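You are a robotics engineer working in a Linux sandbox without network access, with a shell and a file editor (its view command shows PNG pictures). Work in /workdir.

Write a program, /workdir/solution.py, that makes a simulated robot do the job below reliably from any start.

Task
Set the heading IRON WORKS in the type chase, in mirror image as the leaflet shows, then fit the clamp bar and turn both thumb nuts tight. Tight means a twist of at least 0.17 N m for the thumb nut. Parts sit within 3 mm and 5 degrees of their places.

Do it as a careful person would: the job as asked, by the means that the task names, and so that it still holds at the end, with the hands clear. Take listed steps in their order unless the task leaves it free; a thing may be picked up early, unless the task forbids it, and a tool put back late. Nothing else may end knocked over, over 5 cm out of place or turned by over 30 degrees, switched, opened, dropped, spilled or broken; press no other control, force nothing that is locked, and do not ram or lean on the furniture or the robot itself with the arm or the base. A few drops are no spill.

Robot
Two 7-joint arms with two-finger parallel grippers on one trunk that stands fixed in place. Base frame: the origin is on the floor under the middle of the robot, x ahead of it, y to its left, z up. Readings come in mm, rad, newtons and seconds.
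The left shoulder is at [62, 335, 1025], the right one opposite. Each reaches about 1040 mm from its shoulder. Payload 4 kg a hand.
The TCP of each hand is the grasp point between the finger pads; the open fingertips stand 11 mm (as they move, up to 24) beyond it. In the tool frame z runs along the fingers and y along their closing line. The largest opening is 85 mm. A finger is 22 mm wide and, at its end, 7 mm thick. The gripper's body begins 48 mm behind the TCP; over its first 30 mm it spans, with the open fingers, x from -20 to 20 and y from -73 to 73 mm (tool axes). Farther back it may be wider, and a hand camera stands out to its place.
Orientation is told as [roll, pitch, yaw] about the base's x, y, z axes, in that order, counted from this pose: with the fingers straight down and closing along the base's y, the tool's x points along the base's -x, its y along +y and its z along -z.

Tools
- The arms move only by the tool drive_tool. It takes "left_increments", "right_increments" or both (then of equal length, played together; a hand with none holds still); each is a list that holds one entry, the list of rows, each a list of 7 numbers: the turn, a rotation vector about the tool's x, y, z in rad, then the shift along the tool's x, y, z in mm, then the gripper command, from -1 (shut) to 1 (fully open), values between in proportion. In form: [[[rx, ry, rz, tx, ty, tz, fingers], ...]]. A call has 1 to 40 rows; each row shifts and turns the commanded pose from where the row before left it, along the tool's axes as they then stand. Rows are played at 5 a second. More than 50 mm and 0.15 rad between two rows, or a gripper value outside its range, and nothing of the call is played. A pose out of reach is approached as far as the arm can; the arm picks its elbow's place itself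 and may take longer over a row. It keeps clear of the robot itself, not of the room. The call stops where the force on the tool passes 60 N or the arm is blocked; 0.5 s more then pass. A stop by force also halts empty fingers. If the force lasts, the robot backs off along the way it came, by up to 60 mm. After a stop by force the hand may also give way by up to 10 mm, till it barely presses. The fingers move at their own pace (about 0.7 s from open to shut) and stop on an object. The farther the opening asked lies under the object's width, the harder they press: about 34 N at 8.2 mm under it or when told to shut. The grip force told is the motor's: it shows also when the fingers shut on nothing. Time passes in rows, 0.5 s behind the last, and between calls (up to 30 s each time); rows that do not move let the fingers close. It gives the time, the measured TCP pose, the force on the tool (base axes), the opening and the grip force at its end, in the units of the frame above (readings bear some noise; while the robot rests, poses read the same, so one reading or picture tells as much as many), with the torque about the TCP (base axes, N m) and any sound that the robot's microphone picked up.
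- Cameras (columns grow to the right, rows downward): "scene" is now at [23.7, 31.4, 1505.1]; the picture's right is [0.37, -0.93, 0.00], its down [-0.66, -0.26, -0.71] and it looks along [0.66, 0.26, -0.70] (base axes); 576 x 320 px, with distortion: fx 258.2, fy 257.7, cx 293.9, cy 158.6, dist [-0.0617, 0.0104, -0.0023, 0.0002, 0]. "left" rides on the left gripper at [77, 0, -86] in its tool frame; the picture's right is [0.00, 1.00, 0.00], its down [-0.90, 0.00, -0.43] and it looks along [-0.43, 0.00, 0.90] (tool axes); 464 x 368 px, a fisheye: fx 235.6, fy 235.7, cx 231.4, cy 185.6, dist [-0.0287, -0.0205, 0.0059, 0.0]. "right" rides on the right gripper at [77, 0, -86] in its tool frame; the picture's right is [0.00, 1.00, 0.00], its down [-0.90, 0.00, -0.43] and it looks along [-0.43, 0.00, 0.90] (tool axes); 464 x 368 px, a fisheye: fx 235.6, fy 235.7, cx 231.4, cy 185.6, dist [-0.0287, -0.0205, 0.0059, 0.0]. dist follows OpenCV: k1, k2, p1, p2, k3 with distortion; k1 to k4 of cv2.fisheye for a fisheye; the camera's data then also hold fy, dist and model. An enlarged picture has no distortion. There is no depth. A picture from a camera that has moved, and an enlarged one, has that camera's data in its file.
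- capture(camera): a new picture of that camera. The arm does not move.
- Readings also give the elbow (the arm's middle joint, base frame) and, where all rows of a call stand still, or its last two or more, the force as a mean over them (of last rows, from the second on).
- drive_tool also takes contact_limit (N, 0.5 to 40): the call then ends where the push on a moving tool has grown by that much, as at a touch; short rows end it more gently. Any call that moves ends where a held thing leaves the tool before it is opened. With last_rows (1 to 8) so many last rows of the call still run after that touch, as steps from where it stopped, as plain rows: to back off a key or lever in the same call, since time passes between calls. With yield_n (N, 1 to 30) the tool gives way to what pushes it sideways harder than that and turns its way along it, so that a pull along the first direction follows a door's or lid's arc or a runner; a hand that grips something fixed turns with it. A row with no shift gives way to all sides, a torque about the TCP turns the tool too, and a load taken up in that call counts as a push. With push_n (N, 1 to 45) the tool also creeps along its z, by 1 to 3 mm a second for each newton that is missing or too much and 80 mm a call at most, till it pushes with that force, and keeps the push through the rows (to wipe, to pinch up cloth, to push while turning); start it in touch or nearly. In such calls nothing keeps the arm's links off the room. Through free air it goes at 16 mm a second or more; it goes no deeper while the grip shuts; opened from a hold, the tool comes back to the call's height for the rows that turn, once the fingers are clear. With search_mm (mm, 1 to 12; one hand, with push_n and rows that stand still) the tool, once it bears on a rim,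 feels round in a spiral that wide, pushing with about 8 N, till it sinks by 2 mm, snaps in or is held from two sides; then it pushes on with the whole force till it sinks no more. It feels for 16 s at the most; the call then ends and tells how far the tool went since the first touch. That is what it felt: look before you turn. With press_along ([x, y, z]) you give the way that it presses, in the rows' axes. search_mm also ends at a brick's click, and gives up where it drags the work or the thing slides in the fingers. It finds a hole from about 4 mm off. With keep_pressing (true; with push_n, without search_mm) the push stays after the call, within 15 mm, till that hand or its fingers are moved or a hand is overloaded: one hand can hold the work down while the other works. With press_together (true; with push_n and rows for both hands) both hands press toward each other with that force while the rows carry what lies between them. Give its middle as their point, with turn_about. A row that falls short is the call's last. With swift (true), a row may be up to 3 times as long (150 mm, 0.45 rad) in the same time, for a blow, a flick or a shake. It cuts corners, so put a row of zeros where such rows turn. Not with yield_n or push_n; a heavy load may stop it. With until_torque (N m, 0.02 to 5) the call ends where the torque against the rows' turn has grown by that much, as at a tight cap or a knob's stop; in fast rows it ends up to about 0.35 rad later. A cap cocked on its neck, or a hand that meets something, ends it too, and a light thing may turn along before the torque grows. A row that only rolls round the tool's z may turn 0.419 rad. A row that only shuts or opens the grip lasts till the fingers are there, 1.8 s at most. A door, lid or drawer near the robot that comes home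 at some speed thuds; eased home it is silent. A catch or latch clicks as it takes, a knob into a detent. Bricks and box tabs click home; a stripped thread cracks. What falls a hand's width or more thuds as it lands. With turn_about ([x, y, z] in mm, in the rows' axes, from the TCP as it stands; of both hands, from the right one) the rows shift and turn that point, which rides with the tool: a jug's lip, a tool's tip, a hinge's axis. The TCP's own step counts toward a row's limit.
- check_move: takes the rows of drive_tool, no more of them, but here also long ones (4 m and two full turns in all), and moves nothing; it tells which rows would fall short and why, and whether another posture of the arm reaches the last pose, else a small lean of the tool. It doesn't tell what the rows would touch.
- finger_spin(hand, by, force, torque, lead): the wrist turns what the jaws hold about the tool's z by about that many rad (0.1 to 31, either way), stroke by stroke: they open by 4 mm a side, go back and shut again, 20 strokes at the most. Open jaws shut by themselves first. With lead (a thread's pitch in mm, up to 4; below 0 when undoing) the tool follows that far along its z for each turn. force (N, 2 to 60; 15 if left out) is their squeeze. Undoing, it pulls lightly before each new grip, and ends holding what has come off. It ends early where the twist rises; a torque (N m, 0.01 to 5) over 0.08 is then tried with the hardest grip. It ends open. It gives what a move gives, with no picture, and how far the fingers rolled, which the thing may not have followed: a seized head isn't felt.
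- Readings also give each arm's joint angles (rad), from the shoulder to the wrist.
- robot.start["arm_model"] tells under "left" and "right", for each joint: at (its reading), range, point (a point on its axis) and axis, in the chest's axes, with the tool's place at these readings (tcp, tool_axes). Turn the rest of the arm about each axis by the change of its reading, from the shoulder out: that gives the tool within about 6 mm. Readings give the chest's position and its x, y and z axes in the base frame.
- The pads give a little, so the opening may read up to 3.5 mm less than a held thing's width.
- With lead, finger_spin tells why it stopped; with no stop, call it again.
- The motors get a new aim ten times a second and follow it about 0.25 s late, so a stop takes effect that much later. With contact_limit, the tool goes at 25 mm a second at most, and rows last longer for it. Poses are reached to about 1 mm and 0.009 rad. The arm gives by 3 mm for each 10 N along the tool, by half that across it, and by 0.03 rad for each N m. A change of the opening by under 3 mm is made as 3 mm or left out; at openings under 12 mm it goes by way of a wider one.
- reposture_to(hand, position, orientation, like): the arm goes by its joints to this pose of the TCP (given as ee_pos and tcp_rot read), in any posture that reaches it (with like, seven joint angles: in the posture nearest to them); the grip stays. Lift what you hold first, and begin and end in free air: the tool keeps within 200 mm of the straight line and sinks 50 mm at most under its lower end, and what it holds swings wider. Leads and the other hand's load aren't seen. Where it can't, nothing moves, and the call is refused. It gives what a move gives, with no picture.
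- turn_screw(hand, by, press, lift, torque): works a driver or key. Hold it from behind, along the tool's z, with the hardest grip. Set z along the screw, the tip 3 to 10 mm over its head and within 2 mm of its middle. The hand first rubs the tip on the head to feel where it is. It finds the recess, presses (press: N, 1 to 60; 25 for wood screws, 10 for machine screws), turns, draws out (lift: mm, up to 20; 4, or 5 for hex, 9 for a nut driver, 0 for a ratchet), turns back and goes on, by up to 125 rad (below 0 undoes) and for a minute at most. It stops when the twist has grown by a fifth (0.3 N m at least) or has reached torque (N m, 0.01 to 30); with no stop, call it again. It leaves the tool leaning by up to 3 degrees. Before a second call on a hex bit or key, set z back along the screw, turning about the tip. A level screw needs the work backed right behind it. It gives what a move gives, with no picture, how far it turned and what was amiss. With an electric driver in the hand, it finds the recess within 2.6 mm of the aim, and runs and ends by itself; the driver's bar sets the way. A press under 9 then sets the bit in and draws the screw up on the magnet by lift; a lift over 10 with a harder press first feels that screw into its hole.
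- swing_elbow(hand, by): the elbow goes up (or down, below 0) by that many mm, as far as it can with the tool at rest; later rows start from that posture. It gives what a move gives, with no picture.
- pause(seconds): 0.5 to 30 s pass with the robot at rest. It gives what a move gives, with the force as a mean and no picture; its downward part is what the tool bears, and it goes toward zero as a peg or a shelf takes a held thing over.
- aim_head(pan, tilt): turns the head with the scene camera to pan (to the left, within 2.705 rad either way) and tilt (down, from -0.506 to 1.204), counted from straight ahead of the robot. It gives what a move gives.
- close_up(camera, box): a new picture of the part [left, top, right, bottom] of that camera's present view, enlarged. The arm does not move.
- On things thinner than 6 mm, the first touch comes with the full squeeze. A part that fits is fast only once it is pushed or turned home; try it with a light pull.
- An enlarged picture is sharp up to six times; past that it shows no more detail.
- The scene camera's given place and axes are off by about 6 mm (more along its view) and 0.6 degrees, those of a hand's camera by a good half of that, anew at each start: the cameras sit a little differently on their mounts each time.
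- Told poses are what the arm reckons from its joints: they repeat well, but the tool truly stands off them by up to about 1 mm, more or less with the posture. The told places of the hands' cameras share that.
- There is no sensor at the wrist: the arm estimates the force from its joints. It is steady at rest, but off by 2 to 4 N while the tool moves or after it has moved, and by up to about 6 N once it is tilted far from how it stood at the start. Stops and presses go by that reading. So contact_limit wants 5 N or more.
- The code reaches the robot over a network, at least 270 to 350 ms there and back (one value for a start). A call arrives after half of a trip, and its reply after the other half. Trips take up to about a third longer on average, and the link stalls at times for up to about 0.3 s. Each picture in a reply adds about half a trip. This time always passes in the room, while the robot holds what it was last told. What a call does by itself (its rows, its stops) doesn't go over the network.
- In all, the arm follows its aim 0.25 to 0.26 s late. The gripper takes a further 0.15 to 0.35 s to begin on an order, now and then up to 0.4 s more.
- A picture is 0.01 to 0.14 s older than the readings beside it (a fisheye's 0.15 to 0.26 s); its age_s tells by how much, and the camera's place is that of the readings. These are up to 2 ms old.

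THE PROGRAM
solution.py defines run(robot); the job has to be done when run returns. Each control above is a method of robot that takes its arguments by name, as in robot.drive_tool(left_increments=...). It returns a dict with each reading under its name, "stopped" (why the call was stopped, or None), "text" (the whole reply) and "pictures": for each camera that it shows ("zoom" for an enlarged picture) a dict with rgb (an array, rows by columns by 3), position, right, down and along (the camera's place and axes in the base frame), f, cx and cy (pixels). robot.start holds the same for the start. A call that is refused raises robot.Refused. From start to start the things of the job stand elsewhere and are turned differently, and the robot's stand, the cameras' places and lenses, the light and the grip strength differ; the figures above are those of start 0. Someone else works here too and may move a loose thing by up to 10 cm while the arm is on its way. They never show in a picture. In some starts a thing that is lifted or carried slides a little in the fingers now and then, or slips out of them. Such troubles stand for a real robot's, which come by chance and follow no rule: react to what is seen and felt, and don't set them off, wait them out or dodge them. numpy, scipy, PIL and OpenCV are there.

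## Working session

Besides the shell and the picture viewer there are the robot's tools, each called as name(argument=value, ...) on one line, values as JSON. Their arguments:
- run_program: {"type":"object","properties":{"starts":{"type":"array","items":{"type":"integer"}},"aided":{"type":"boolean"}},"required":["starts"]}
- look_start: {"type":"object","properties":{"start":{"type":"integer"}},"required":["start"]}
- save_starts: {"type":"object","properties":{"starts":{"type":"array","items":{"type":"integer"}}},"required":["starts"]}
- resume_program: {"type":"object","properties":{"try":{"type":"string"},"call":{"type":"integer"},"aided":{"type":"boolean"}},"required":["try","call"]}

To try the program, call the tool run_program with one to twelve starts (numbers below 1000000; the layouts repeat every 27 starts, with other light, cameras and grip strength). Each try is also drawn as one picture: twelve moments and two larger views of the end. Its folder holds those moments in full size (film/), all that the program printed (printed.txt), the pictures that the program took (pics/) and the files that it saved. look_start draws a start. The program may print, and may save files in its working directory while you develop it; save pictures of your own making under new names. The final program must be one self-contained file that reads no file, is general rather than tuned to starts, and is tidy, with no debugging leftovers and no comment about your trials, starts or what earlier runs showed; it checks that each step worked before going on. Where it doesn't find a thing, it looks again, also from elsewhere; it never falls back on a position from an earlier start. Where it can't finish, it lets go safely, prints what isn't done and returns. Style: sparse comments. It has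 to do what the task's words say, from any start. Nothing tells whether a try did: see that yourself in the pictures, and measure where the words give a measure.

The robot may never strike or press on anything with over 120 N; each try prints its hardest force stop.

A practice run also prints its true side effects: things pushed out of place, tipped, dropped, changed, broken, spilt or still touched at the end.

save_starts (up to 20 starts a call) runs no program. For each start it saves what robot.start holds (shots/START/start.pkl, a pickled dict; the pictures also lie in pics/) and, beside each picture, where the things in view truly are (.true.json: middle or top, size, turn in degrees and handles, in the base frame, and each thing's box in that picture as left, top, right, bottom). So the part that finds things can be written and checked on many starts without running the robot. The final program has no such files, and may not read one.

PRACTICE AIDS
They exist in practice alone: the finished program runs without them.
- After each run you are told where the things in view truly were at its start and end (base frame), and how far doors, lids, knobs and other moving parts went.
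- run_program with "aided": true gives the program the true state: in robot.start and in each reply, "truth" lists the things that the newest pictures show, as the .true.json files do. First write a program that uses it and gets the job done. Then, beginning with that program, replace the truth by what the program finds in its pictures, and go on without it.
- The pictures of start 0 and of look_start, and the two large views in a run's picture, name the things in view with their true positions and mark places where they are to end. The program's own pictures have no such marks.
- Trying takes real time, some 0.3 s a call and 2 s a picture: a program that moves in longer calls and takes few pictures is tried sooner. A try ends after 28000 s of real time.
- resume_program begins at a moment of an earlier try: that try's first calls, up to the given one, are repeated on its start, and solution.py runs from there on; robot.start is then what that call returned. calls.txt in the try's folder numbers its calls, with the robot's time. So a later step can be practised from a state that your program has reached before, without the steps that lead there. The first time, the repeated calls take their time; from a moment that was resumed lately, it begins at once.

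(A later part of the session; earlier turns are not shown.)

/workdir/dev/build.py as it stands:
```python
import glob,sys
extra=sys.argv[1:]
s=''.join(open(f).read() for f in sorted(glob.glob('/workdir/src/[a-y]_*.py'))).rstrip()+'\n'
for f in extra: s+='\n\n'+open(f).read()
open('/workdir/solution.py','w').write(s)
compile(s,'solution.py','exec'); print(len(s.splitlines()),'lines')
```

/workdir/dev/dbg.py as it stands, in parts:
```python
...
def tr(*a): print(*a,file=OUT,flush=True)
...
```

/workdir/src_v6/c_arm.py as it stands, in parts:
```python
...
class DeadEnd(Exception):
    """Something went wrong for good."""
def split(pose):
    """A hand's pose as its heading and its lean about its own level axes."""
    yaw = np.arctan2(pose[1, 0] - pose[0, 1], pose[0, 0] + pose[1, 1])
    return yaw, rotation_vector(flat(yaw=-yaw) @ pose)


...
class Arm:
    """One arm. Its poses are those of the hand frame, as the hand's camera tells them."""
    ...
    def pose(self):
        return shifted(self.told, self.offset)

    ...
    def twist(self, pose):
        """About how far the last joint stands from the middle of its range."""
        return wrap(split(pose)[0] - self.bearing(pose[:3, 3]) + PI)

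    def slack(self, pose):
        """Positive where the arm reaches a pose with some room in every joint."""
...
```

run_program(starts=[200,201,202,203,204,205,206,207,208,209,210,211])

```text
start 200: the program ran to its end; ended at 1116 s after 332 calls; force stops 0; side effects: none; picture: runs/031_start200/film.png
truly, at the start (base frame, mm): type chase middle [666.0, 256.0, 755.0], turned 102.0 degrees; spacing block middle [795.0, 129.0, 749.0], turned 52.0 degrees; letter i block middle [809.0, 380.0, 752.0], turned 84.0 degrees; letter r block middle [640.0, 606.0, 752.0], turned -70.0 degrees; letter o block middle [782.0, 237.0, 752.0], turned 151.0 degrees; letter n block middle [636.0, 513.0, 752.0], turned -85.0 degrees; spacing block middle [590.0, 621.0, 749.0], turned -165.0 degrees; letter w block middle [776.0, -87.0, 752.0], turned 81.0 degrees; letter o block middle [732.0, 428.0, 752.0], turned 67.0 degrees; letter r block middle [547.0, 477.0, 752.0], turned 83.0 degrees; letter k block middle [552.0, 101.0, 752.0], turned -43.0 degrees; letter s block middle [723.0, 482.0, 752.0], turned 73.0 degrees; clamp bar middle [642.0, 4.0, 745.0], turned 14.0 degrees; thumb nut middle [649.0, -115.0, 746.0], turned 60.0 degrees; thumb nut middle [553.0, 34.0, 746.0], turned 128.0 degrees; letter e block middle [690.0, 560.0, 752.0], turned -90.0 degrees
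truly, at the end (base frame, mm): type chase middle [666.0, 256.0, 755.0], turned 102.0 degrees; spacing block middle [650.0, 220.0, 759.0], turned 102.0 degrees; letter i block middle [631.0, 310.0, 762.0], turned 102.0 degrees; letter r block middle [635.0, 293.0, 762.0], turned 102.0 degrees; letter o block middle [680.0, 297.0, 762.0], turned 102.0 degrees; letter n block middle [645.0, 243.0, 762.0], turned -78.0 degrees; spacing block middle [628.0, 326.0, 759.0], turned -78.0 degrees; letter w block middle [674.0, 327.0, 762.0], turned 102.0 degrees; letter o block middle [640.0, 270.0, 762.0], turned 102.0 degrees; letter r block middle [685.0, 274.0, 762.0], turned 102.0 degrees; letter k block middle [690.0, 251.0, 762.0], turned 102.0 degrees; letter s block middle [694.0, 229.0, 762.0], turned 102.0 degrees; clamp bar middle [680.0, 191.0, 755.0], turned 101.0 degrees; thumb nut middle [711.0, 190.0, 766.0], turned 61.0 degrees; thumb nut middle [652.0, 177.0, 766.0], turned 128.0 degrees; chalk pack middle [670.0, -515.0, 750.0], turned 0.0 degrees
W in line 2: the fingers did not close on it; trying again
All is set and tight.

start 201: the program ran to its end; ended at 127 s after 50 calls; force stops 0; side effects: none; picture: runs/031_start201/film.png
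truly, at the start (base frame, mm): type chase middle [725.0, 237.0, 755.0], turned -21.0 degrees; spacing block middle [634.0, 23.0, 749.0], turned -2.0 degrees; letter i block middle [549.0, 367.0, 752.0], turned 163.0 degrees; letter r block middle [572.0, 196.0, 752.0], turned 147.0 degrees; letter o block middle [685.0, -183.0, 752.0], turned -105.0 degrees; letter n block middle [707.0, 422.0, 752.0], turned -161.0 degrees; spacing block middle [724.0, 367.0, 749.0], turned 178.0 degrees; letter w block middle [619.0, -138.0, 752.0], turned 174.0 degrees; letter o block middle [512.0, 230.0, 752.0], turned -130.0 degrees; letter r block middle [701.0, 79.0, 752.0], turned -162.0 degrees; letter k block middle [581.0, -5.0, 752.0], turned -24.0 degrees; letter s block middle [734.0, 641.0, 752.0], turned 166.0 degrees; clamp bar middle [726.0, -58.0, 745.0], turned 33.0 degrees; thumb nut middle [642.0, 112.0, 746.0], turned 149.0 degrees; thumb nut middle [813.0, -103.0, 746.0], turned 143.0 degrees
truly, at the end (base frame, mm): type chase middle [697.0, 246.0, 755.0], turned -21.0 degrees; spacing block middle [634.0, 23.0, 749.0], turned -2.0 degrees; letter i block middle [549.0, 367.0, 752.0], turned 163.0 degrees; letter r block middle [572.0, 196.0, 752.0], turned 147.0 degrees; letter o block middle [685.0, -183.0, 752.0], turned -105.0 degrees; letter n block middle [707.0, 422.0, 752.0], turned -161.0 degrees; spacing block middle [724.0, 367.0, 749.0], turned 178.0 degrees; letter w block middle [619.0, -138.0, 752.0], turned 174.0 degrees; letter o block middle [512.0, 230.0, 752.0], turned -130.0 degrees; letter r block middle [701.0, 79.0, 752.0], turned -162.0 degrees; letter k block middle [581.0, -5.0, 752.0], turned -24.0 degrees; clamp bar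 middle [726.0, -58.0, 745.0], turned 33.0 degrees; thumb nut middle [642.0, 112.0, 746.0], turned 149.0 degrees; thumb nut middle [813.0, -103.0, 746.0], turned 143.0 degrees; slide leaflet middle [956.0, 25.0, 873.0], turned 90.0 degrees; chalk pack middle [670.0, -515.0, 750.0], turned 0.0 degrees
spacer in line 1: the left arm did not get where it was sent (out of reach); trying again
spacer in line 1: the left arm did not get where it was sent (out of reach); trying again
spacer in line 1: the left arm did not get where it was sent (out of reach); trying again
spacer in line 1: the left arm did not get where it was sent (out of reach); trying again
spacer in line 1: the left arm did not get where it was sent (out of reach); trying again
spacer in line 1: the left arm did not get where it was sent (out of reach); trying again
spacer in line 1: the left arm did not get where it was sent (out of reach); trying again
spacer in line 1: the left arm did not get where it was sent (out of reach); trying again
spacer in line 1: the left arm did not get where it was sent (out of reach); trying again
spacer in line 1: the left arm did not get where it was sent (out of reach); trying again
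the left arm did not get where it was sent (out of reach)
Not done: spacer in line 1, I in line 1, R in line 1, O in line 1, N in line 1, spacer in line 1, W in line 2, O in line 2, R in line 2, K in line 2, S in line 2, clamp bar, thumb nut 1, thumb nut 2

start 202: the program ran to its end; ended at 997 s after 313 calls; force stops 0; side effects: none; picture: runs/031_start202/film.png
truly, at the start (base frame, mm): type chase middle [743.0, 232.0, 755.0], turned 82.0 degrees; spacing block middle [574.0, 325.0, 749.0], turned -35.0 degrees; letter i block middle [605.0, 587.0, 752.0], turned -157.0 degrees; letter r block middle [602.0, 238.0, 752.0], turned -69.0 degrees; letter o block middle [594.0, -32.0, 752.0], turned 172.0 degrees; letter n block middle [682.0, 617.0, 752.0], turned 55.0 degrees; spacing block middle [601.0, 463.0, 749.0], turned 159.0 degrees; letter w block middle [614.0, 176.0, 752.0], turned -11.0 degrees; letter o block middle [732.0, 461.0, 752.0], turned -91.0 degrees; letter r block middle [542.0, 410.0, 752.0], turned 76.0 degrees; letter k block middle [800.0, -209.0, 752.0], turned -57.0 degrees; letter s block middle [824.0, 419.0, 752.0], turned -105.0 degrees; clamp bar middle [713.0, -2.0, 745.0], turned -177.0 degrees; thumb nut middle [611.0, 40.0, 746.0], turned -89.0 degrees; thumb nut middle [524.0, 109.0, 746.0], turned -115.0 degrees; letter e block middle [690.0, 560.0, 752.0], turned -90.0 degrees
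truly, at the end (base frame, mm): type chase middle [729.0, 240.0, 755.0], turned 81.0 degrees; spacing block middle [702.0, 211.0, 759.0], turned -98.0 degrees; letter i block middle [716.0, 303.0, 762.0], turned -99.0 degrees; letter r block middle [753.0, 250.0, 762.0], turned 81.0 degrees; letter o block middle [757.0, 273.0, 762.0], turned 81.0 degrees; letter n block middle [705.0, 235.0, 762.0], turned 81.0 degrees; spacing block middle [718.0, 319.0, 759.0], turned 81.0 degrees; letter w block middle [762.0, 304.0, 762.0], turned 81.0 degrees; letter o block middle [709.0, 262.0, 762.0], turned -99.0 degrees; letter r block middle [713.0, 286.0, 762.0], turned 81.0 degrees; letter k block middle [750.0, 227.0, 762.0], turned 81.0 degrees; letter s block middle [747.0, 205.0, 762.0], turned -99.0 degrees; clamp bar middle [720.0, 174.0, 755.0], turned 82.0 degrees; thumb nut middle [688.0, 171.0, 766.0], turned -93.0 degrees; thumb nut middle [748.0, 162.0, 766.0], turned -119.0 degrees; chalk pack middle [670.0, -515.0, 750.0], turned 0.0 degrees
All is set and tight.

start 203: the program ran to its end; ended at 3149 s after 487 calls; force stops 1, the hardest at 60 N; side effects: none; picture: runs/031_start203/film.png
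truly, at the start (base frame, mm): type chase middle [732.0, 186.0, 755.0], turned 98.0 degrees; spacing block middle [698.0, 394.0, 749.0], turned 129.0 degrees; letter i block middle [634.0, 640.0, 752.0], turned 172.0 degrees; letter r block middle [574.0, 315.0, 752.0], turned 52.0 degrees; letter o block middle [544.0, 98.0, 752.0], turned -97.0 degrees; letter n block middle [628.0, 336.0, 752.0], turned 92.0 degrees; spacing block middle [787.0, 448.0, 749.0], turned 24.0 degrees; letter w block middle [611.0, 251.0, 752.0], turned -47.0 degrees; letter o block middle [559.0, 494.0, 752.0], turned 157.0 degrees; letter r block middle [623.0, 459.0, 752.0], turned -142.0 degrees; letter k block middle [583.0, 180.0, 752.0], turned -44.0 degrees; letter s block middle [675.0, 612.0, 752.0], turned 156.0 degrees; clamp bar middle [749.0, -146.0, 745.0], turned 21.0 degrees; thumb nut middle [714.0, -38.0, 746.0], turned 135.0 degrees; thumb nut middle [587.0, 1.0, 746.0], turned 22.0 degrees; letter e block middle [690.0, 560.0, 752.0], turned -90.0 degrees
truly, at the end (base frame, mm): type chase middle [698.0, 198.0, 755.0], turned 97.0 degrees; spacing block middle [665.0, 271.0, 759.0], turned 97.0 degrees; letter i block middle [667.0, 255.0, 762.0], turned 97.0 degrees; letter r block middle [670.0, 237.0, 762.0], turned 97.0 degrees; letter o block middle [715.0, 238.0, 762.0], turned -83.0 degrees; letter n block middle [676.0, 187.0, 762.0], turned -83.0 degrees; spacing block middle [680.0, 163.0, 759.0], turned 97.0 degrees; letter w block middle [711.0, 268.0, 762.0], turned 97.0 degrees; letter o block middle [673.0, 213.0, 762.0], turned 97.0 degrees; letter r block middle [719.0, 214.0, 762.0], turned 97.0 degrees; letter k block middle [722.0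, 191.0, 762.0], turned 97.0 degrees; letter s block middle [724.0, 169.0, 762.0], turned 97.0 degrees; clamp bar middle [707.0, 132.0, 755.0], turned 97.0 degrees; thumb nut middle [678.0, 120.0, 766.0], turned -152.0 degrees; thumb nut middle [598.0, 177.0, 746.0], turned 173.0 degrees; chalk pack middle [670.0, -515.0, 750.0], turned 0.0 degrees
N in line 1: it slipped out of the fingers; trying again
thumb nut 1: the left arm did not get where it was sent (out of reach); trying again
thumb nut 1: the left arm did not get where it was sent (out of reach); trying again
thumb nut 1: it is not seen in its place; trying again
thumb nut 1: it does not run down tight
Not done: thumb nut 1, thumb nut 2

start 204: the program ran to its end; ended at 1038 s after 336 calls; force stops 0; side effects: none; picture: runs/031_start204/film.png
truly, at the start (base frame, mm): type chase middle [731.0, 247.0, 755.0], turned -85.0 degrees; spacing block middle [550.0, 393.0, 749.0], turned -161.0 degrees; letter i block middle [627.0, 505.0, 752.0], turned 154.0 degrees; letter r block middle [580.0, 530.0, 752.0], turned -176.0 degrees; letter o block middle [612.0, 90.0, 752.0], turned -56.0 degrees; letter n block middle [608.0, 428.0, 752.0], turned 157.0 degrees; spacing block middle [548.0, 318.0, 749.0], turned -88.0 degrees; letter w block middle [564.0, 149.0, 752.0], turned 132.0 degrees; letter o block middle [711.0, 692.0, 752.0], turned -80.0 degrees; letter r block middle [630.0, 151.0, 752.0], turned -53.0 degrees; letter k block middle [755.0, 35.0, 752.0], turned -80.0 degrees; letter s block middle [756.0, 464.0, 752.0], turned 153.0 degrees; clamp bar middle [593.0, -37.0, 745.0], turned 2.0 degrees; thumb nut middle [629.0, 279.0, 746.0], turned 24.0 degrees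; thumb nut middle [738.0, 83.0, 746.0], turned -13.0 degrees; letter e block middle [690.0, 610.0, 752.0], turned -90.0 degrees
truly, at the end (base frame, mm): type chase middle [721.0, 247.0, 755.0], turned -84.0 degrees; spacing block middle [740.0, 282.0, 759.0], turned -84.0 degrees; letter i block middle [750.0, 190.0, 762.0], turned 96.0 degrees; letter r block middle [700.0, 232.0, 762.0], turned -84.0 degrees; letter o block middle [745.0, 231.0, 762.0], turned 96.0 degrees; letter n block middle [742.0, 258.0, 762.0], turned -84.0 degrees; spacing block middle [751.0, 174.0, 759.0], turned 96.0 degrees; letter w block middle [705.0, 177.0, 762.0], turned -84.0 degrees; letter o block middle [702.0, 208.0, 762.0], turned 96.0 degrees; letter r block middle [748.0, 207.0, 762.0], turned -84.0 degrees; letter k block middle [697.0, 255.0, 762.0], turned -84.0 degrees; letter s block middle [695.0, 277.0, 762.0], turned 96.0 degrees; clamp bar middle [715.0, 314.0, 755.0], turned -84.0 degrees; thumb nut middle [743.0, 324.0, 766.0], turned 13.0 degrees; thumb nut middle [684.0, 318.0, 766.0], turned -16.0 degrees; chalk pack middle [670.0, -465.0, 750.0], turned 0.0 degrees
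spacer in line 1: the fingers did not close on it; trying again
All is set and tight.

start 205: the program ran to its end; ended at 1105 s after 288 calls; force stops 0; side effects: none; picture: runs/031_start205/film.png
truly, at the start (base frame, mm): type chase middle [691.0, 238.0, 755.0], turned -97.0 degrees; spacing block middle [551.0, -27.0, 749.0], turned 157.0 degrees; letter i block middle [627.0, 546.0, 752.0], turned -137.0 degrees; letter r block middle [813.0, 311.0, 752.0], turned 97.0 degrees; letter o block middle [556.0, 127.0, 752.0], turned -84.0 degrees; letter n block middle [604.0, 466.0, 752.0], turned 151.0 degrees; spacing block middle [733.0, 484.0, 749.0], turned -158.0 degrees; letter w block middle [572.0, 226.0, 752.0], turned 107.0 degrees; letter o block middle [669.0, 394.0, 752.0], turned -22.0 degrees; letter r block middle [760.0, 397.0, 752.0], turned -32.0 degrees; letter k block middle [583.0, 295.0, 752.0], turned 28.0 degrees; letter s block middle [536.0, 475.0, 752.0], turned -15.0 degrees; clamp bar middle [580.0, -152.0, 745.0], turned 167.0 degrees; thumb nut middle [633.0, 89.0, 746.0], turned -20.0 degrees; thumb nut middle [694.0, -33.0, 746.0], turned -128.0 degrees; letter e block middle [690.0, 560.0, 752.0], turned -90.0 degrees
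truly, at the end (base frame, mm): type chase middle [691.0, 239.0, 755.0], turned -97.0 degrees; spacing block middle [704.0, 160.0, 759.0], turned -97.0 degrees; letter i block middle [706.0, 176.0, 762.0], turned -97.0 degrees; letter r block middle [667.0, 229.0, 762.0], turned -97.0 degrees; letter o block middle [664.0, 205.0, 762.0], turned 83.0 degrees; letter n block middle [715.0, 244.0, 762.0], turned -97.0 degrees; spacing block middle [718.0, 268.0, 759.0], turned 82.0 degrees; letter w block middle [660.0, 174.0, 762.0], turned -97.0 degrees; letter o block middle [711.0, 217.0, 762.0], turned 83.0 degrees; letter r block middle [708.0, 194.0, 762.0], turned -97.0 degrees; letter k block middle [670.0, 251.0, 762.0], turned -97.0 degrees; letter s block middle [673.0, 273.0, 762.0], turned -97.0 degrees; clamp bar middle [699.0, 305.0, 755.0], turned -97.0 degrees; thumb nut middle [730.0, 309.0, 766.0], turned -13.0 degrees; thumb nut middle [671.0, 316.0, 766.0], turned -124.0 degrees; chalk pack middle [670.0, -515.0, 750.0], turned 0.0 degrees
All is set and tight.

start 206: the program ran to its end; ended at 1213 s after 377 calls; force stops 0; side effects: none; picture: runs/031_start206/film.png
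truly, at the start (base frame, mm): type chase middle [736.0, 137.0, 755.0], turned -75.0 degrees; spacing block middle [777.0, -23.0, 749.0], turned 88.0 degrees; letter i block middle [711.0, 343.0, 752.0], turned 77.0 degrees; letter r block middle [696.0, 492.0, 752.0], turned 0.0 degrees; letter o block middle [705.0, -43.0, 752.0], turned 157.0 degrees; letter n block middle [710.0, 651.0, 752.0], turned 58.0 degrees; spacing block middle [540.0, 203.0, 749.0], turned -170.0 degrees; letter w block middle [573.0, -30.0, 752.0], turned -167.0 degrees; letter o block middle [560.0, 630.0, 752.0], turned 160.0 degrees; letter r block middle [544.0, 484.0, 752.0], turned 134.0 degrees; letter k block middle [603.0, 158.0, 752.0], turned -11.0 degrees; letter s block middle [649.0, 416.0, 752.0], turned -32.0 degrees; clamp bar middle [770.0, -115.0, 745.0], turned -10.0 degrees; thumb nut middle [556.0, 112.0, 746.0], turned 91.0 degrees; thumb nut middle [601.0, 103.0, 746.0], turned 16.0 degrees; chalk pack middle [670.0, -515.0, 750.0], turned 0.0 degrees
truly, at the end (base frame, mm): type chase middle [712.0, 147.0, 755.0], turned -75.0 degrees; spacing block middle [725.0, 185.0, 759.0], turned 105.0 degrees; letter i block middle [749.0, 96.0, 762.0], turned 105.0 degrees; letter r block middle [744.0, 113.0, 762.0], turned -75.0 degrees; letter o block middle [699.0, 107.0, 762.0], turned 105.0 degrees; letter n block middle [731.0, 162.0, 762.0], turned -75.0 degrees; spacing block middle [753.0, 80.0, 759.0], turned 105.0 degrees; letter w block middle [707.0, 77.0, 762.0], turned -75.0 degrees; letter o block middle [738.0, 136.0, 762.0], turned -75.0 degrees; letter r block middle [693.0, 130.0, 762.0], turned -75.0 degrees; letter k block middle [687.0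, 152.0, 762.0], turned -75.0 degrees; letter s block middle [682.0, 174.0, 762.0], turned -75.0 degrees; clamp bar middle [695.0, 211.0, 755.0], turned -75.0 degrees; thumb nut middle [664.0, 212.0, 766.0], turned 89.0 degrees; thumb nut middle [723.0, 227.0, 766.0], turned 18.0 degrees; chalk pack middle [670.0, -515.0, 750.0], turned 0.0 degrees
O in line 2: the fingers did not close on it; trying again
All is set and tight.

start 207: the program ran to its end; ended at 1214 s after 398 calls; force stops 0; side effects: none; picture: runs/031_start207/film.png
truly, at the start (base frame, mm): type chase middle [720.0, 246.0, 755.0], turned -90.0 degrees; spacing block middle [543.0, 452.0, 749.0], turned -163.0 degrees; letter i block middle [633.0, 282.0, 752.0], turned 90.0 degrees; letter r block middle [707.0, 406.0, 752.0], turned -36.0 degrees; letter o block middle [678.0, -79.0, 752.0], turned 144.0 degrees; letter n block middle [654.0, 504.0, 752.0], turned 26.0 degrees; spacing block middle [625.0, 378.0, 749.0], turned -141.0 degrees; letter w block middle [607.0, 187.0, 752.0], turned -164.0 degrees; letter o block middle [719.0, 648.0, 752.0], turned 45.0 degrees; letter r block middle [571.0, 540.0, 752.0], turned -157.0 degrees; letter k block middle [554.0, -189.0, 752.0], turned -4.0 degrees; letter s block middle [582.0, 259.0, 752.0], turned 63.0 degrees; clamp bar middle [646.0, 11.0, 745.0], turned -142.0 degrees; thumb nut middle [866.0, 275.0, 746.0], turned 162.0 degrees; thumb nut middle [760.0, -163.0, 746.0], turned 85.0 degrees; letter e block middle [690.0, 560.0, 752.0], turned -90.0 degrees
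truly, at the end (base frame, mm): type chase middle [720.0, 246.0, 755.0], turned -90.0 degrees; spacing block middle [742.0, 279.0, 759.0], turned 90.0 degrees; letter i block middle [742.0, 186.0, 762.0], turned 90.0 degrees; letter r block middle [697.0, 233.0, 762.0], turned -90.0 degrees; letter o block middle [743.0, 228.0, 762.0], turned -90.0 degrees; letter n block middle [743.0, 255.0, 762.0], turned -90.0 degrees; spacing block middle [743.0, 170.0, 759.0], turned 90.0 degrees; letter w block middle [697.0, 178.0, 762.0], turned -90.0 degrees; letter o block middle [697.0, 209.0, 762.0], turned -90.0 degrees; letter r block middle [743.0, 204.0, 762.0], turned -90.0 degrees; letter k block middle [697.0, 256.0, 762.0], turned -90.0 degrees; letter s block middle [697.0, 278.0, 762.0], turned 90.0 degrees; clamp bar middle [720.0, 312.0, 755.0], turned -89.0 degrees; thumb nut middle [690.0, 320.0, 766.0], turned -131.0 degrees; thumb nut middle [750.0, 321.0, 766.0], turned 42.0 degrees; chalk pack middle [670.0, -515.0, 750.0], turned 0.0 degrees
K in line 2: it slipped out of the fingers; trying again
clamp bar: it slipped out of the fingers; trying again
thumb nut 1: it slipped out of the fingers; trying again
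thumb nut 2: it slipped out of the fingers; trying again
All is set and tight.

start 208: the program ran to its end; ended at 1229 s after 350 calls; force stops 0; side effects: none; picture: runs/031_start208/film.png
truly, at the start (base frame, mm): type chase middle [643.0, 242.0, 755.0], turned -154.0 degrees; spacing block middle [661.0, 63.0, 749.0], turned -75.0 degrees; letter i block middle [716.0, 408.0, 752.0], turned -33.0 degrees; letter r block middle [637.0, 383.0, 752.0], turned -90.0 degrees; letter o block middle [571.0, 115.0, 752.0], turned 77.0 degrees; letter n block middle [635.0, 541.0, 752.0], turned 98.0 degrees; spacing block middle [738.0, 506.0, 749.0], turned -38.0 degrees; letter w block middle [648.0, -47.0, 752.0], turned -13.0 degrees; letter o block middle [718.0, 456.0, 752.0], turned -74.0 degrees; letter r block middle [668.0, 660.0, 752.0], turned 138.0 degrees; letter k block middle [721.0, 98.0, 752.0], turned 18.0 degrees; letter s block middle [562.0, 412.0, 752.0], turned 84.0 degrees; clamp bar middle [771.0, 1.0, 745.0], turned 117.0 degrees; thumb nut middle [772.0, -110.0, 746.0], turned -71.0 degrees; thumb nut middle [661.0, 3.0, 746.0], turned 18.0 degrees; chalk pack middle [670.0, -465.0, 750.0], turned 0.0 degrees
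truly, at the end (base frame, mm): type chase middle [643.0, 242.0, 755.0], turned -154.0 degrees; spacing block middle [584.0, 189.0, 759.0], turned 26.0 degrees; letter i block middle [599.0, 196.0, 762.0], turned 26.0 degrees; letter r block middle [621.0, 257.0, 762.0], turned -154.0 degrees; letter o block middle [636.0, 214.0, 762.0], turned -154.0 degrees; letter n block middle [661.0, 226.0, 762.0], turned -154.0 degrees; spacing block middle [682.0, 237.0, 759.0], turned -154.0 degrees; letter w block middle [572.0, 233.0, 762.0], turned -154.0 degrees; letter o block middle [600.0, 246.0, 762.0], turned 26.0 degrees; letter r block middle [615.0, 203.0, 762.0], turned -154.0 degrees; letter k block middle [642.0, 267.0, 762.0], turned -154.0 degrees; letter s block middle [662.0, 277.0, 762.0], turned 26.0 degrees; clamp bar middle [702.0, 272.0, 755.0], turned -154.0 degrees; thumb nut middle [696.0, 302.0, 766.0], turned -62.0 degrees; thumb nut middle [723.0, 248.0, 766.0], turned 24.0 degrees; chalk pack middle [670.0, -465.0, 750.0], turned 0.0 degrees
O in line 1: it slipped out of the fingers; trying again
O in line 1: it slipped out of the fingers; trying again
All is set and tight.

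start 209: the program ran to its end; ended at 1025 s after 350 calls; force stops 0; side effects: none; picture: runs/031_start209/film.png
truly, at the start (base frame, mm): type chase middle [736.0, 180.0, 755.0], turned 99.0 degrees; spacing block middle [760.0, -56.0, 749.0], turned -22.0 degrees; letter i block middle [552.0, 454.0, 752.0], turned -138.0 degrees; letter r block middle [576.0, 257.0, 752.0], turned 133.0 degrees; letter o block middle [546.0, 340.0, 752.0], turned 148.0 degrees; letter n block middle [666.0, 609.0, 752.0], turned -179.0 degrees; spacing block middle [799.0, 476.0, 749.0], turned -66.0 degrees; letter w block middle [774.0, 27.0, 752.0], turned 36.0 degrees; letter o block middle [656.0, 491.0, 752.0], turned -98.0 degrees; letter r block middle [740.0, 390.0, 752.0], turned 1.0 degrees; letter k block middle [628.0, 226.0, 752.0], turned -26.0 degrees; letter s block middle [689.0, 397.0, 752.0], turned 165.0 degrees; clamp bar middle [672.0, -123.0, 745.0], turned 148.0 degrees; thumb nut middle [583.0, -59.0, 746.0], turned -148.0 degrees; thumb nut middle [680.0, 24.0, 746.0], turned 166.0 degrees; letter e block middle [690.0, 560.0, 752.0], turned -90.0 degrees
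truly, at the end (base frame, mm): type chase middle [717.0, 188.0, 755.0], turned 100.0 degrees; spacing block middle [700.0, 152.0, 759.0], turned -80.0 degrees; letter i block middle [685.0, 243.0, 762.0], turned -80.0 degrees; letter r block middle [737.0, 204.0, 762.0], turned 100.0 degrees; letter o block middle [733.0, 228.0, 762.0], turned 100.0 degrees; letter n block middle [696.0, 175.0, 762.0], turned -80.0 degrees; spacing block middle [682.0, 259.0, 759.0], turned -80.0 degrees; letter w block middle [728.0, 258.0, 762.0], turned 100.0 degrees; letter o block middle [691.0, 202.0, 762.0], turned -80.0 degrees; letter r block middle [688.0, 225.0, 762.0], turned 100.0 degrees; letter k block middle [741.0, 181.0, 762.0], turned 100.0 degrees; letter s block middle [744.0, 159.0, 762.0], turned 100.0 degrees; clamp bar middle [728.0, 122.0, 755.0], turned 100.0 degrees; thumb nut middle [759.0, 119.0, 766.0], turned -146.0 degrees; thumb nut middle [700.0, 109.0, 766.0], turned 158.0 degrees; chalk pack middle [670.0, -515.0, 750.0], turned 0.0 degrees
All is set and tight.

start 210: the program ran to its end; ended at 1184 s after 385 calls; force stops 0; side effects: none; picture: runs/031_start210/film.png
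truly, at the start (base frame, mm): type chase middle [707.0, 264.0, 755.0], turned -81.0 degrees; spacing block middle [533.0, 324.0, 749.0], turned 57.0 degrees; letter i block middle [603.0, 330.0, 752.0], turned -28.0 degrees; letter r block middle [570.0, 233.0, 752.0], turned 66.0 degrees; letter o block middle [543.0, 86.0, 752.0], turned -167.0 degrees; letter n block middle [815.0, 193.0, 752.0], turned 156.0 degrees; spacing block middle [730.0, 412.0, 749.0], turned 152.0 degrees; letter w block middle [655.0, -128.0, 752.0], turned 139.0 degrees; letter o block middle [767.0, 492.0, 752.0], turned -85.0 degrees; letter r block middle [574.0, 499.0, 752.0], turned -180.0 degrees; letter k block middle [564.0, -56.0, 752.0], turned 35.0 degrees; letter s block middle [573.0, 429.0, 752.0], turned -5.0 degrees; clamp bar middle [717.0, 57.0, 745.0], turned 118.0 degrees; thumb nut middle [611.0, 78.0, 746.0], turned 127.0 degrees; thumb nut middle [791.0, 129.0, 746.0], turned 91.0 degrees; letter e block middle [690.0, 560.0, 752.0], turned -90.0 degrees
truly, at the end (base frame, mm): type chase middle [707.0, 264.0, 755.0], turned -80.0 degrees; spacing block middle [724.0, 299.0, 759.0], turned 100.0 degrees; letter i block middle [740.0, 208.0, 762.0], turned -80.0 degrees; letter r block middle [737.0, 226.0, 762.0], turned -80.0 degrees; letter o block middle [733.0, 249.0, 762.0], turned 100.0 degrees; letter n block middle [728.0, 276.0, 762.0], turned -80.0 degrees; spacing block middle [742.0, 192.0, 759.0], turned -80.0 degrees; letter w block middle [697.0, 193.0, 762.0], turned -80.0 degrees; letter o block middle [691.0, 224.0, 762.0], turned 100.0 degrees; letter r block middle [687.0, 247.0, 762.0], turned -80.0 degrees; letter k block middle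 [684.0, 270.0, 762.0], turned -80.0 degrees; letter s block middle [680.0, 292.0, 762.0], turned -81.0 degrees; clamp bar middle [696.0, 330.0, 755.0], turned -80.0 degrees; thumb nut middle [724.0, 342.0, 766.0], turned -157.0 degrees; thumb nut middle [665.0, 332.0, 766.0], turned 89.0 degrees; chalk pack middle [670.0, -515.0, 750.0], turned 0.0 degrees
W in line 2: the fingers did not close on it; trying again
K in line 2: it slipped out of the fingers; trying again
clamp bar: it slipped out of the fingers; trying again
clamp bar: it slipped out of the fingers; trying again
thumb nut 1: it slipped out of the fingers; trying again
All is set and tight.

start 211: the program ran to its end; ended at 1017 s after 315 calls; force stops 0; side effects: none; picture: runs/031_start211/film.png
truly, at the start (base frame, mm): type chase middle [707.0, 180.0, 755.0], turned -88.0 degrees; spacing block middle [541.0, -91.0, 749.0], turned -80.0 degrees; letter i block middle [615.0, 153.0, 752.0], turned -6.0 degrees; letter r block middle [627.0, 537.0, 752.0], turned 97.0 degrees; letter o block middle [599.0, 97.0, 752.0], turned -117.0 degrees; letter n block middle [772.0, 437.0, 752.0], turned -54.0 degrees; spacing block middle [625.0, 468.0, 749.0], turned -43.0 degrees; letter w block middle [823.0, 7.0, 752.0], turned 71.0 degrees; letter o block middle [814.0, 324.0, 752.0], turned -55.0 degrees; letter r block middle [543.0, 356.0, 752.0], turned 82.0 degrees; letter k block middle [801.0, 128.0, 752.0], turned -84.0 degrees; letter s block middle [611.0, 383.0, 752.0], turned 17.0 degrees; clamp bar middle [656.0, -57.0, 745.0], turned 173.0 degrees; thumb nut middle [712.0, 344.0, 746.0], turned -35.0 degrees; thumb nut middle [550.0, 220.0, 746.0],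 turned 27.0 degrees; letter e block middle [690.0, 560.0, 752.0], turned -90.0 degrees
truly, at the end (base frame, mm): type chase middle [707.0, 180.0, 755.0], turned -88.0 degrees; spacing block middle [732.0, 105.0, 759.0], turned 92.0 degrees; letter i block middle [731.0, 121.0, 762.0], turned -88.0 degrees; letter r block middle [731.0, 138.0, 762.0], turned -88.0 degrees; letter o block middle [730.0, 162.0, 762.0], turned -88.0 degrees; letter n block middle [730.0, 189.0, 762.0], turned 92.0 degrees; spacing block middle [728.0, 213.0, 759.0], turned -88.0 degrees; letter w block middle [686.0, 111.0, 762.0], turned -88.0 degrees; letter o block middle [686.0, 142.0, 762.0], turned 92.0 degrees; letter r block middle [685.0, 166.0, 762.0], turned -88.0 degrees; letter k block middle [684.0, 189.0, 762.0], turned -88.0 degrees; letter s block middle [683.0, 211.0, 762.0], turned 92.0 degrees; clamp bar middle [705.0, 247.0, 755.0], turned -88.0 degrees; thumb nut middle [735.0, 255.0, 766.0], turned -64.0 degrees; thumb nut middle [675.0, 253.0, 766.0], turned 9.0 degrees; chalk pack middle [670.0, -515.0, 750.0], turned 0.0 degrees
All is set and tight.
```

View /workdir/runs/031_start201/film.png

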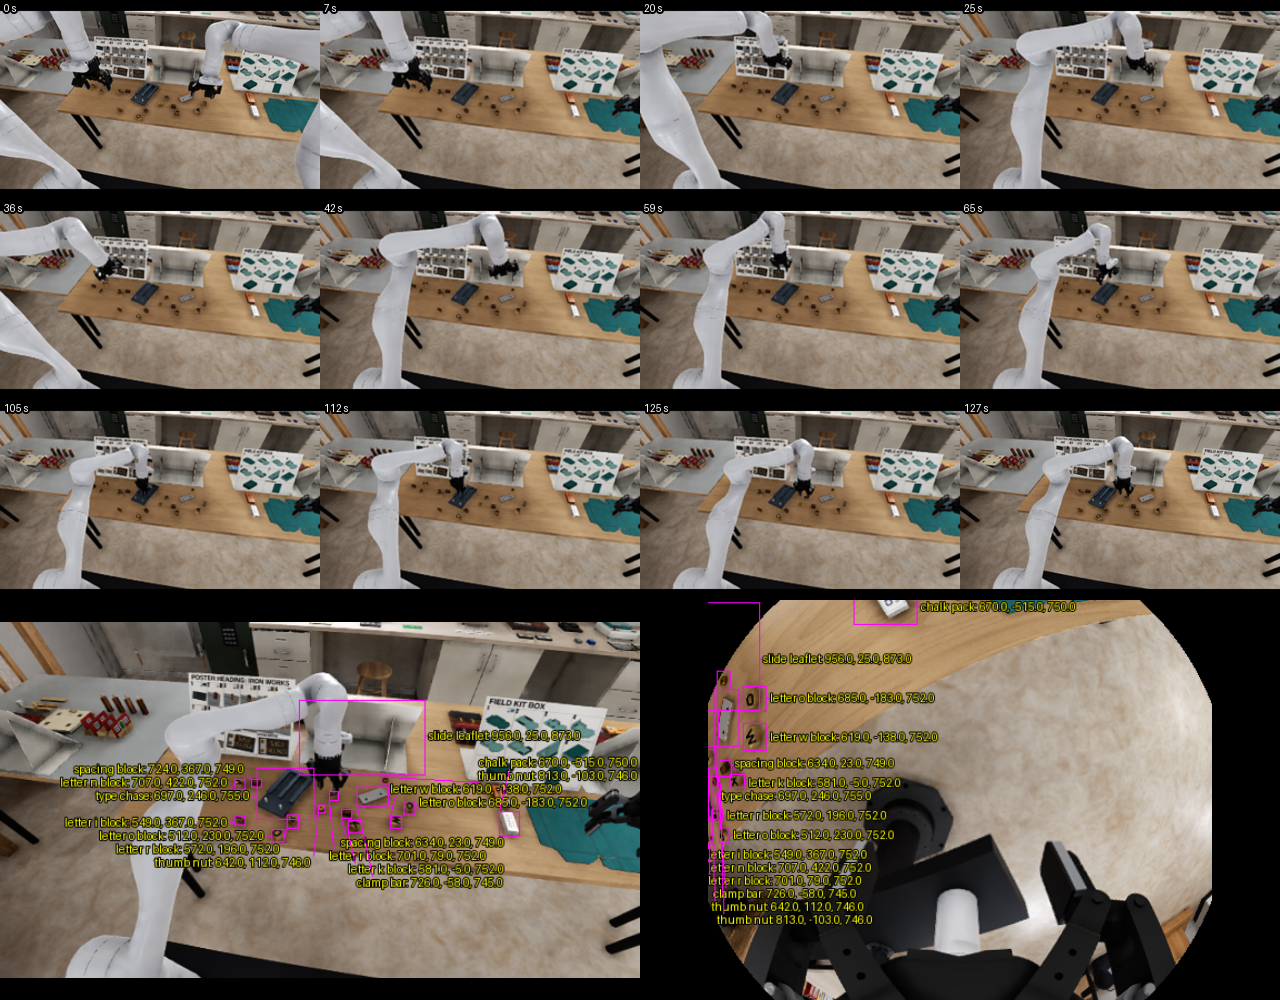

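View /workdir/runs/031_start203/film.png

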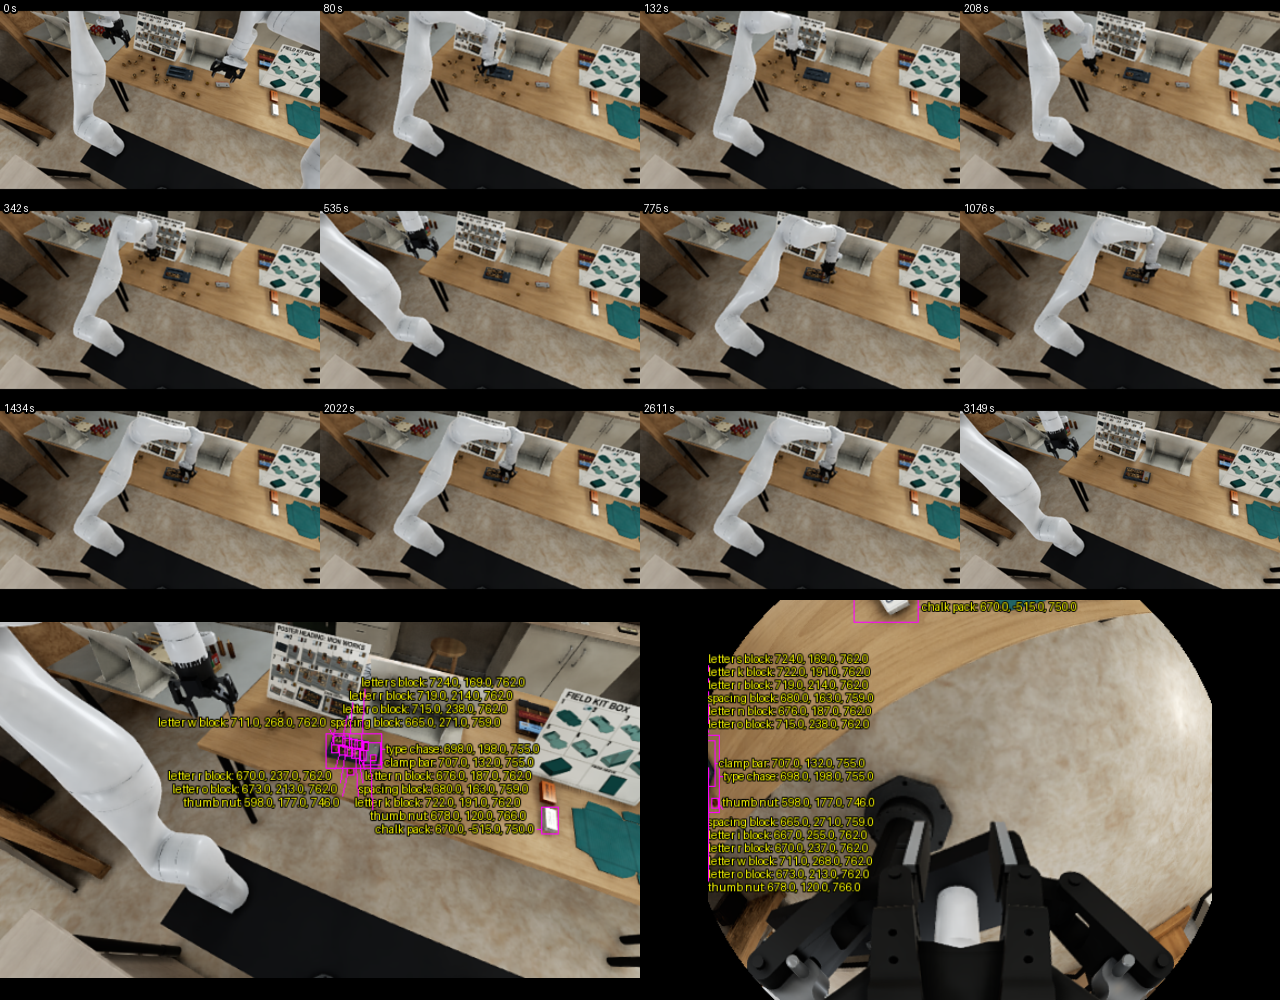

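```bash
cd /workdir; cat runs/031_start201/calls.txt | tr '\n' ';'; echo; ls runs/031_start201/pics | tail -8; echo; sed -n '300,490p' runs/031_start203/calls.txt | tr '\n' ';'; cat dev/xr.py
```

```text
1 6.9 s drive_tool;2 14.0 s drive_tool;3 14.4 s close_up;4 17.0 s drive_tool;5 17.4 s close_up;6 20.0 s drive_tool;7 20.4 s close_up;8 23.1 s drive_tool;9 23.4 s close_up;10 25.4 s drive_tool;11 30.7 s drive_tool;12 31.0 s close_up;13 33.5 s drive_tool;14 33.8 s close_up;15 36.3 s drive_tool;16 36.7 s close_up;17 39.4 s drive_tool;18 39.8 s close_up;19 42.1 s drive_tool;20 42.5 s close_up;21 52.1 s drive_tool;22 52.5 s close_up;23 53.7 s drive_tool;24 54.1 s close_up;25 58.8 s drive_tool;26 59.1 s close_up;27 60.4 s drive_tool;28 60.7 s close_up;29 65.4 s drive_tool;30 65.7 s close_up;31 99.6 s drive_tool;32 100.0 s close_up;33 101.8 s drive_tool;34 104.0 s drive_tool;35 105.4 s drive_tool;36 108.7 s drive_tool;37 110.6 s drive_tool;38 112.0 s drive_tool;39 113.7 s drive_tool;40 114.1 s close_up;41 116.8 s drive_tool;42 117.9 s drive_tool;43 119.0 s drive_tool;44 120.1 s drive_tool;45 121.2 s drive_tool;46 122.3 s drive_tool;47 123.5 s drive_tool;48 124.6 s drive_tool;49 125.7 s drive_tool;50 126.7 s drive_tool;
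037_zoom.json
037_zoom.png
040_zoom.json
040_zoom.png
043_zoom.json
043_zoom.png
053_zoom.json
053_zoom.png

300 636.8 s drive_tool;301 638.2 s drive_tool;302 641.0 s drive_tool;303 642.0 s drive_tool;304 643.9 s drive_tool;305 644.2 s close_up;306 647.4 s drive_tool;307 647.8 s close_up;308 649.7 s drive_tool;309 651.9 s drive_tool;310 653.4 s drive_tool;311 653.8 s close_up;312 656.9 s drive_tool;313 657.2 s close_up;314 658.0 s close_up;315 659.6 s drive_tool;316 661.4 s drive_tool;317 689.5 s finger_spin;318 690.9 s drive_tool;319 691.9 s drive_tool;320 693.0 s drive_tool;321 694.8 s drive_tool;322 695.1 s close_up;323 699.5 s drive_tool;324 699.8 s close_up;325 705.9 s drive_tool;326 710.7 s drive_tool;327 711.0 s close_up;328 712.7 s drive_tool;329 714.9 s drive_tool;330 716.4 s drive_tool;331 718.4 s drive_tool;332 719.4 s drive_tool;333 721.3 s drive_tool;334 722.7 s drive_tool;335 724.0 s drive_tool;336 729.5 s drive_tool;337 734.4 s drive_tool;338 734.7 s close_up;339 737.5 s drive_tool;340 738.8 s drive_tool;341 741.1 s drive_tool;342 742.8 s drive_tool;343 743.0 s close_up;344 747.1 s drive_tool;345 747.5 s close_up;346 748.2 s close_up;347 749.9 s drive_tool;348 751.9 s drive_tool;349 774.6 s finger_spin;350 776.0 s drive_tool;351 798.5 s finger_spin;352 799.9 s drive_tool;353 810.9 s finger_spin;354 812.4 s drive_tool;355 815.3 s finger_spin;356 816.7 s drive_tool;357 819.0 s finger_spin;358 820.4 s drive_tool;359 822.7 s finger_spin;360 824.1 s drive_tool;361 826.4 s finger_spin;362 827.8 s drive_tool;363 830.2 s finger_spin;364 831.7 s drive_tool;365 834.0 s finger_spin;366 835.4 s drive_tool;367 837.7 s finger_spin;368 839.2 s drive_tool;369 840.6 s drive_tool;370 841.0 s close_up;371 846.1 s drive_tool;372 846.4 s close_up;373 850.8 s drive_tool;374 851.1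 s close_up;375 856.3 s drive_tool;376 856.6 s close_up;377 861.8 s drive_tool;378 862.1 s close_up;379 867.1 s drive_tool;380 867.5 s close_up;381 871.8 s drive_tool;382 872.1 s close_up;383 879.3 s drive_tool;384 879.6 s close_up;385 891.6 s drive_tool;386 892.0 s close_up;387 893.4 s drive_tool;388 895.6 s drive_tool;389 897.3 s drive_tool;390 899.5 s drive_tool;391 900.5 s drive_tool;392 902.3 s drive_tool;393 903.7 s drive_tool;394 904.9 s drive_tool;395 908.7 s drive_tool;396 909.0 s close_up;397 913.4 s drive_tool;398 913.8 s close_up;399 917.2 s drive_tool;400 917.5 s close_up;401 923.8 s drive_tool;402 925.2 s drive_tool;403 927.5 s drive_tool;404 928.9 s drive_tool;405 929.2 s close_up;406 932.8 s drive_tool;407 933.2 s close_up;408 934.0 s close_up;409 935.7 s drive_tool;410 938.0 s drive_tool;411 999.5 s finger_spin;412 1008.4 s drive_tool;413 1010.6 s drive_tool;414 1076.1 s finger_spin;415 1077.5 s drive_tool;416 1149.6 s finger_spin;417 1158.4 s drive_tool;418 1160.6 s drive_tool;419 1226.3 s finger_spin;420 1227.7 s drive_tool;421 1287.8 s finger_spin;422 1289.2 s drive_tool;423 1361.2 s finger_spin;424 1362.6 s drive_tool;425 1434.5 s finger_spin;426 1435.9 s drive_tool;427 1507.5 s finger_spin;428 1508.9 s drive_tool;429 1581.1 s finger_spin;430 1582.5 s drive_tool;431 1653.8 s finger_spin;432 1655.2 s drive_tool;433 1656.8 s drive_tool;434 1657.1 s close_up;435 1659.0 s drive_tool;436 1730.4 s finger_spin;437 1731.8 s drive_tool;438 1803.5 s finger_spin;439 1804.9 s drive_tool;440 1876.4 s finger_spin;441 1877.8 s drive_tool;442 1949.4 s finger_spin;443 1950.8 s drive_tool;444 2022.4 s finger_spin;445 2023.8 s drive_tool;446 2095.6 s finger_spin;447 2097.1 s drive_tool;448 2168.2 s finger_spin;449 2169.6 s drive_tool;450 2242.0 s finger_spin;451 2243.4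 s drive_tool;452 2314.4 s finger_spin;453 2315.9 s drive_tool;454 2388.3 s finger_spin;455 2389.7 s drive_tool;456 2391.2 s drive_tool;457 2391.6 s close_up;458 2393.5 s drive_tool;459 2465.1 s finger_spin;460 2466.5 s drive_tool;461 2538.1 s finger_spin;462 2539.5 s drive_tool;463 2611.5 s finger_spin;464 2612.9 s drive_tool;465 2684.7 s finger_spin;466 2686.1 s drive_tool;467 2758.8 s finger_spin;468 2760.2 s drive_tool;469 2832.2 s finger_spin;470 2833.6 s drive_tool;471 2905.2 s finger_spin;472 2906.7 s drive_tool;473 2978.3 s finger_spin;474 2979.7 s drive_tool;475 3051.6 s finger_spin;476 3053.1 s drive_tool;477 3124.5 s finger_spin;478 3125.9 s drive_tool;479 3127.4 s drive_tool;480 3127.7 s close_up;481 3129.6 s drive_tool;482 3130.6 s drive_tool;483 3136.8 s drive_tool;484 3137.2 s close_up;485 3141.6 s drive_tool;486 3141.9 s close_up;487 3148.4 s drive_tool;import pickle, json, glob
np.set_printoptions(precision=2, suppress=True, linewidth=220)
def restore(robot, folder, call, cls=None):
    d=f'/workdir/runs/{folder}/'
    st=dict(robot.start); pics={}
    for s in ('left','right'):
        p=json.load(open(d+f'pics/000_{s}.json')); p['rgb']=np.zeros((368,464,3),np.uint8); pics[s]=p
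    st['pictures']=pics
    class R:
        start=st; Refused=robot.Refused
        def __getattr__(s,n): return getattr(robot,n)
    L=[e for e in pickle.load(open(d+'log.pkl','rb')) if e['n']<=call+3]; e=L[-1]
    r=R(); r=globals()['Spy'](r) if 'Spy' in globals() else r
    j=Job(r); j.left.lens=[q for q in L if q['side']=='left'][-1]['lens']; j.chase=e['chase']; j.level=e['level']; j.done={STEPS[i] for i in e['done']}
    j.loose=[Part(*q) for q in e['loose']]; j.active=j.left
    views=[]
    for q in L[:5]:
        q['pic']['rgb']=cv2.imdecode(q['pic']['rgb'],1); j.left.opening,op=q['opening'],j.left.opening; views.append(View(q['pic'],j.left)); j.left.opening=op
    c0=[q for q in L if q['chase'] is not None][0]['chase']
    j.table=Table(views,flat(*WORKSPACE[2][:2],j.level),c0)
    l0=[q for q in L if q['loose']][0]['loose']
    j.firm_ground=cv2.convexHull(np.float32([q[1][:3,3] for q in l0]+list(apply(c0,corners(bounds('chase')))))[:,:2].copy())
    if e['held'] and j.left.squeeze>5:
        k,g=e['held']; w=dict(bar=46,nut=24).get(k,30); j.grasp=Grasp(j.left,g,w,12); j.left.gap=w-10
    j.left.look_round(j.spot(j.chase),0.3)
    if j.grasp: j.held=Part(k,j.left.pose@inv(g))
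    return j
```

```bash
cd /workdir; cat > dev/x3.py <<'E'
_arr=Arm.arrived
def _a(self):
    aim=self.aim; r=_arr(self)
    if not r: tr('NOT ARRIVED aim',aim[:3,3],split(aim),'pose',self.pose[:3,3],split(self.pose),'slack',self.slack(aim),'twist',self.twist(aim),self.twist(self.pose)); tr(self.last['text'])
    return r
Arm.arrived=_a
_rd=Arm.read
def _r(self,reply): self.last=reply; return _rd(self,reply)
Arm.read=_r
_sp=Arm.spin; _n=[0]
def _s(self,t):
    r=_sp(self,t); tr(self.last['text']); _n[0]+=1
    if _n[0]>13: raise DeadEnd('enough')
    return r
Arm.spin=_s
E
python dev/build.py dev/dbg.py dev/x3.py
```

```text
2146 lines
```

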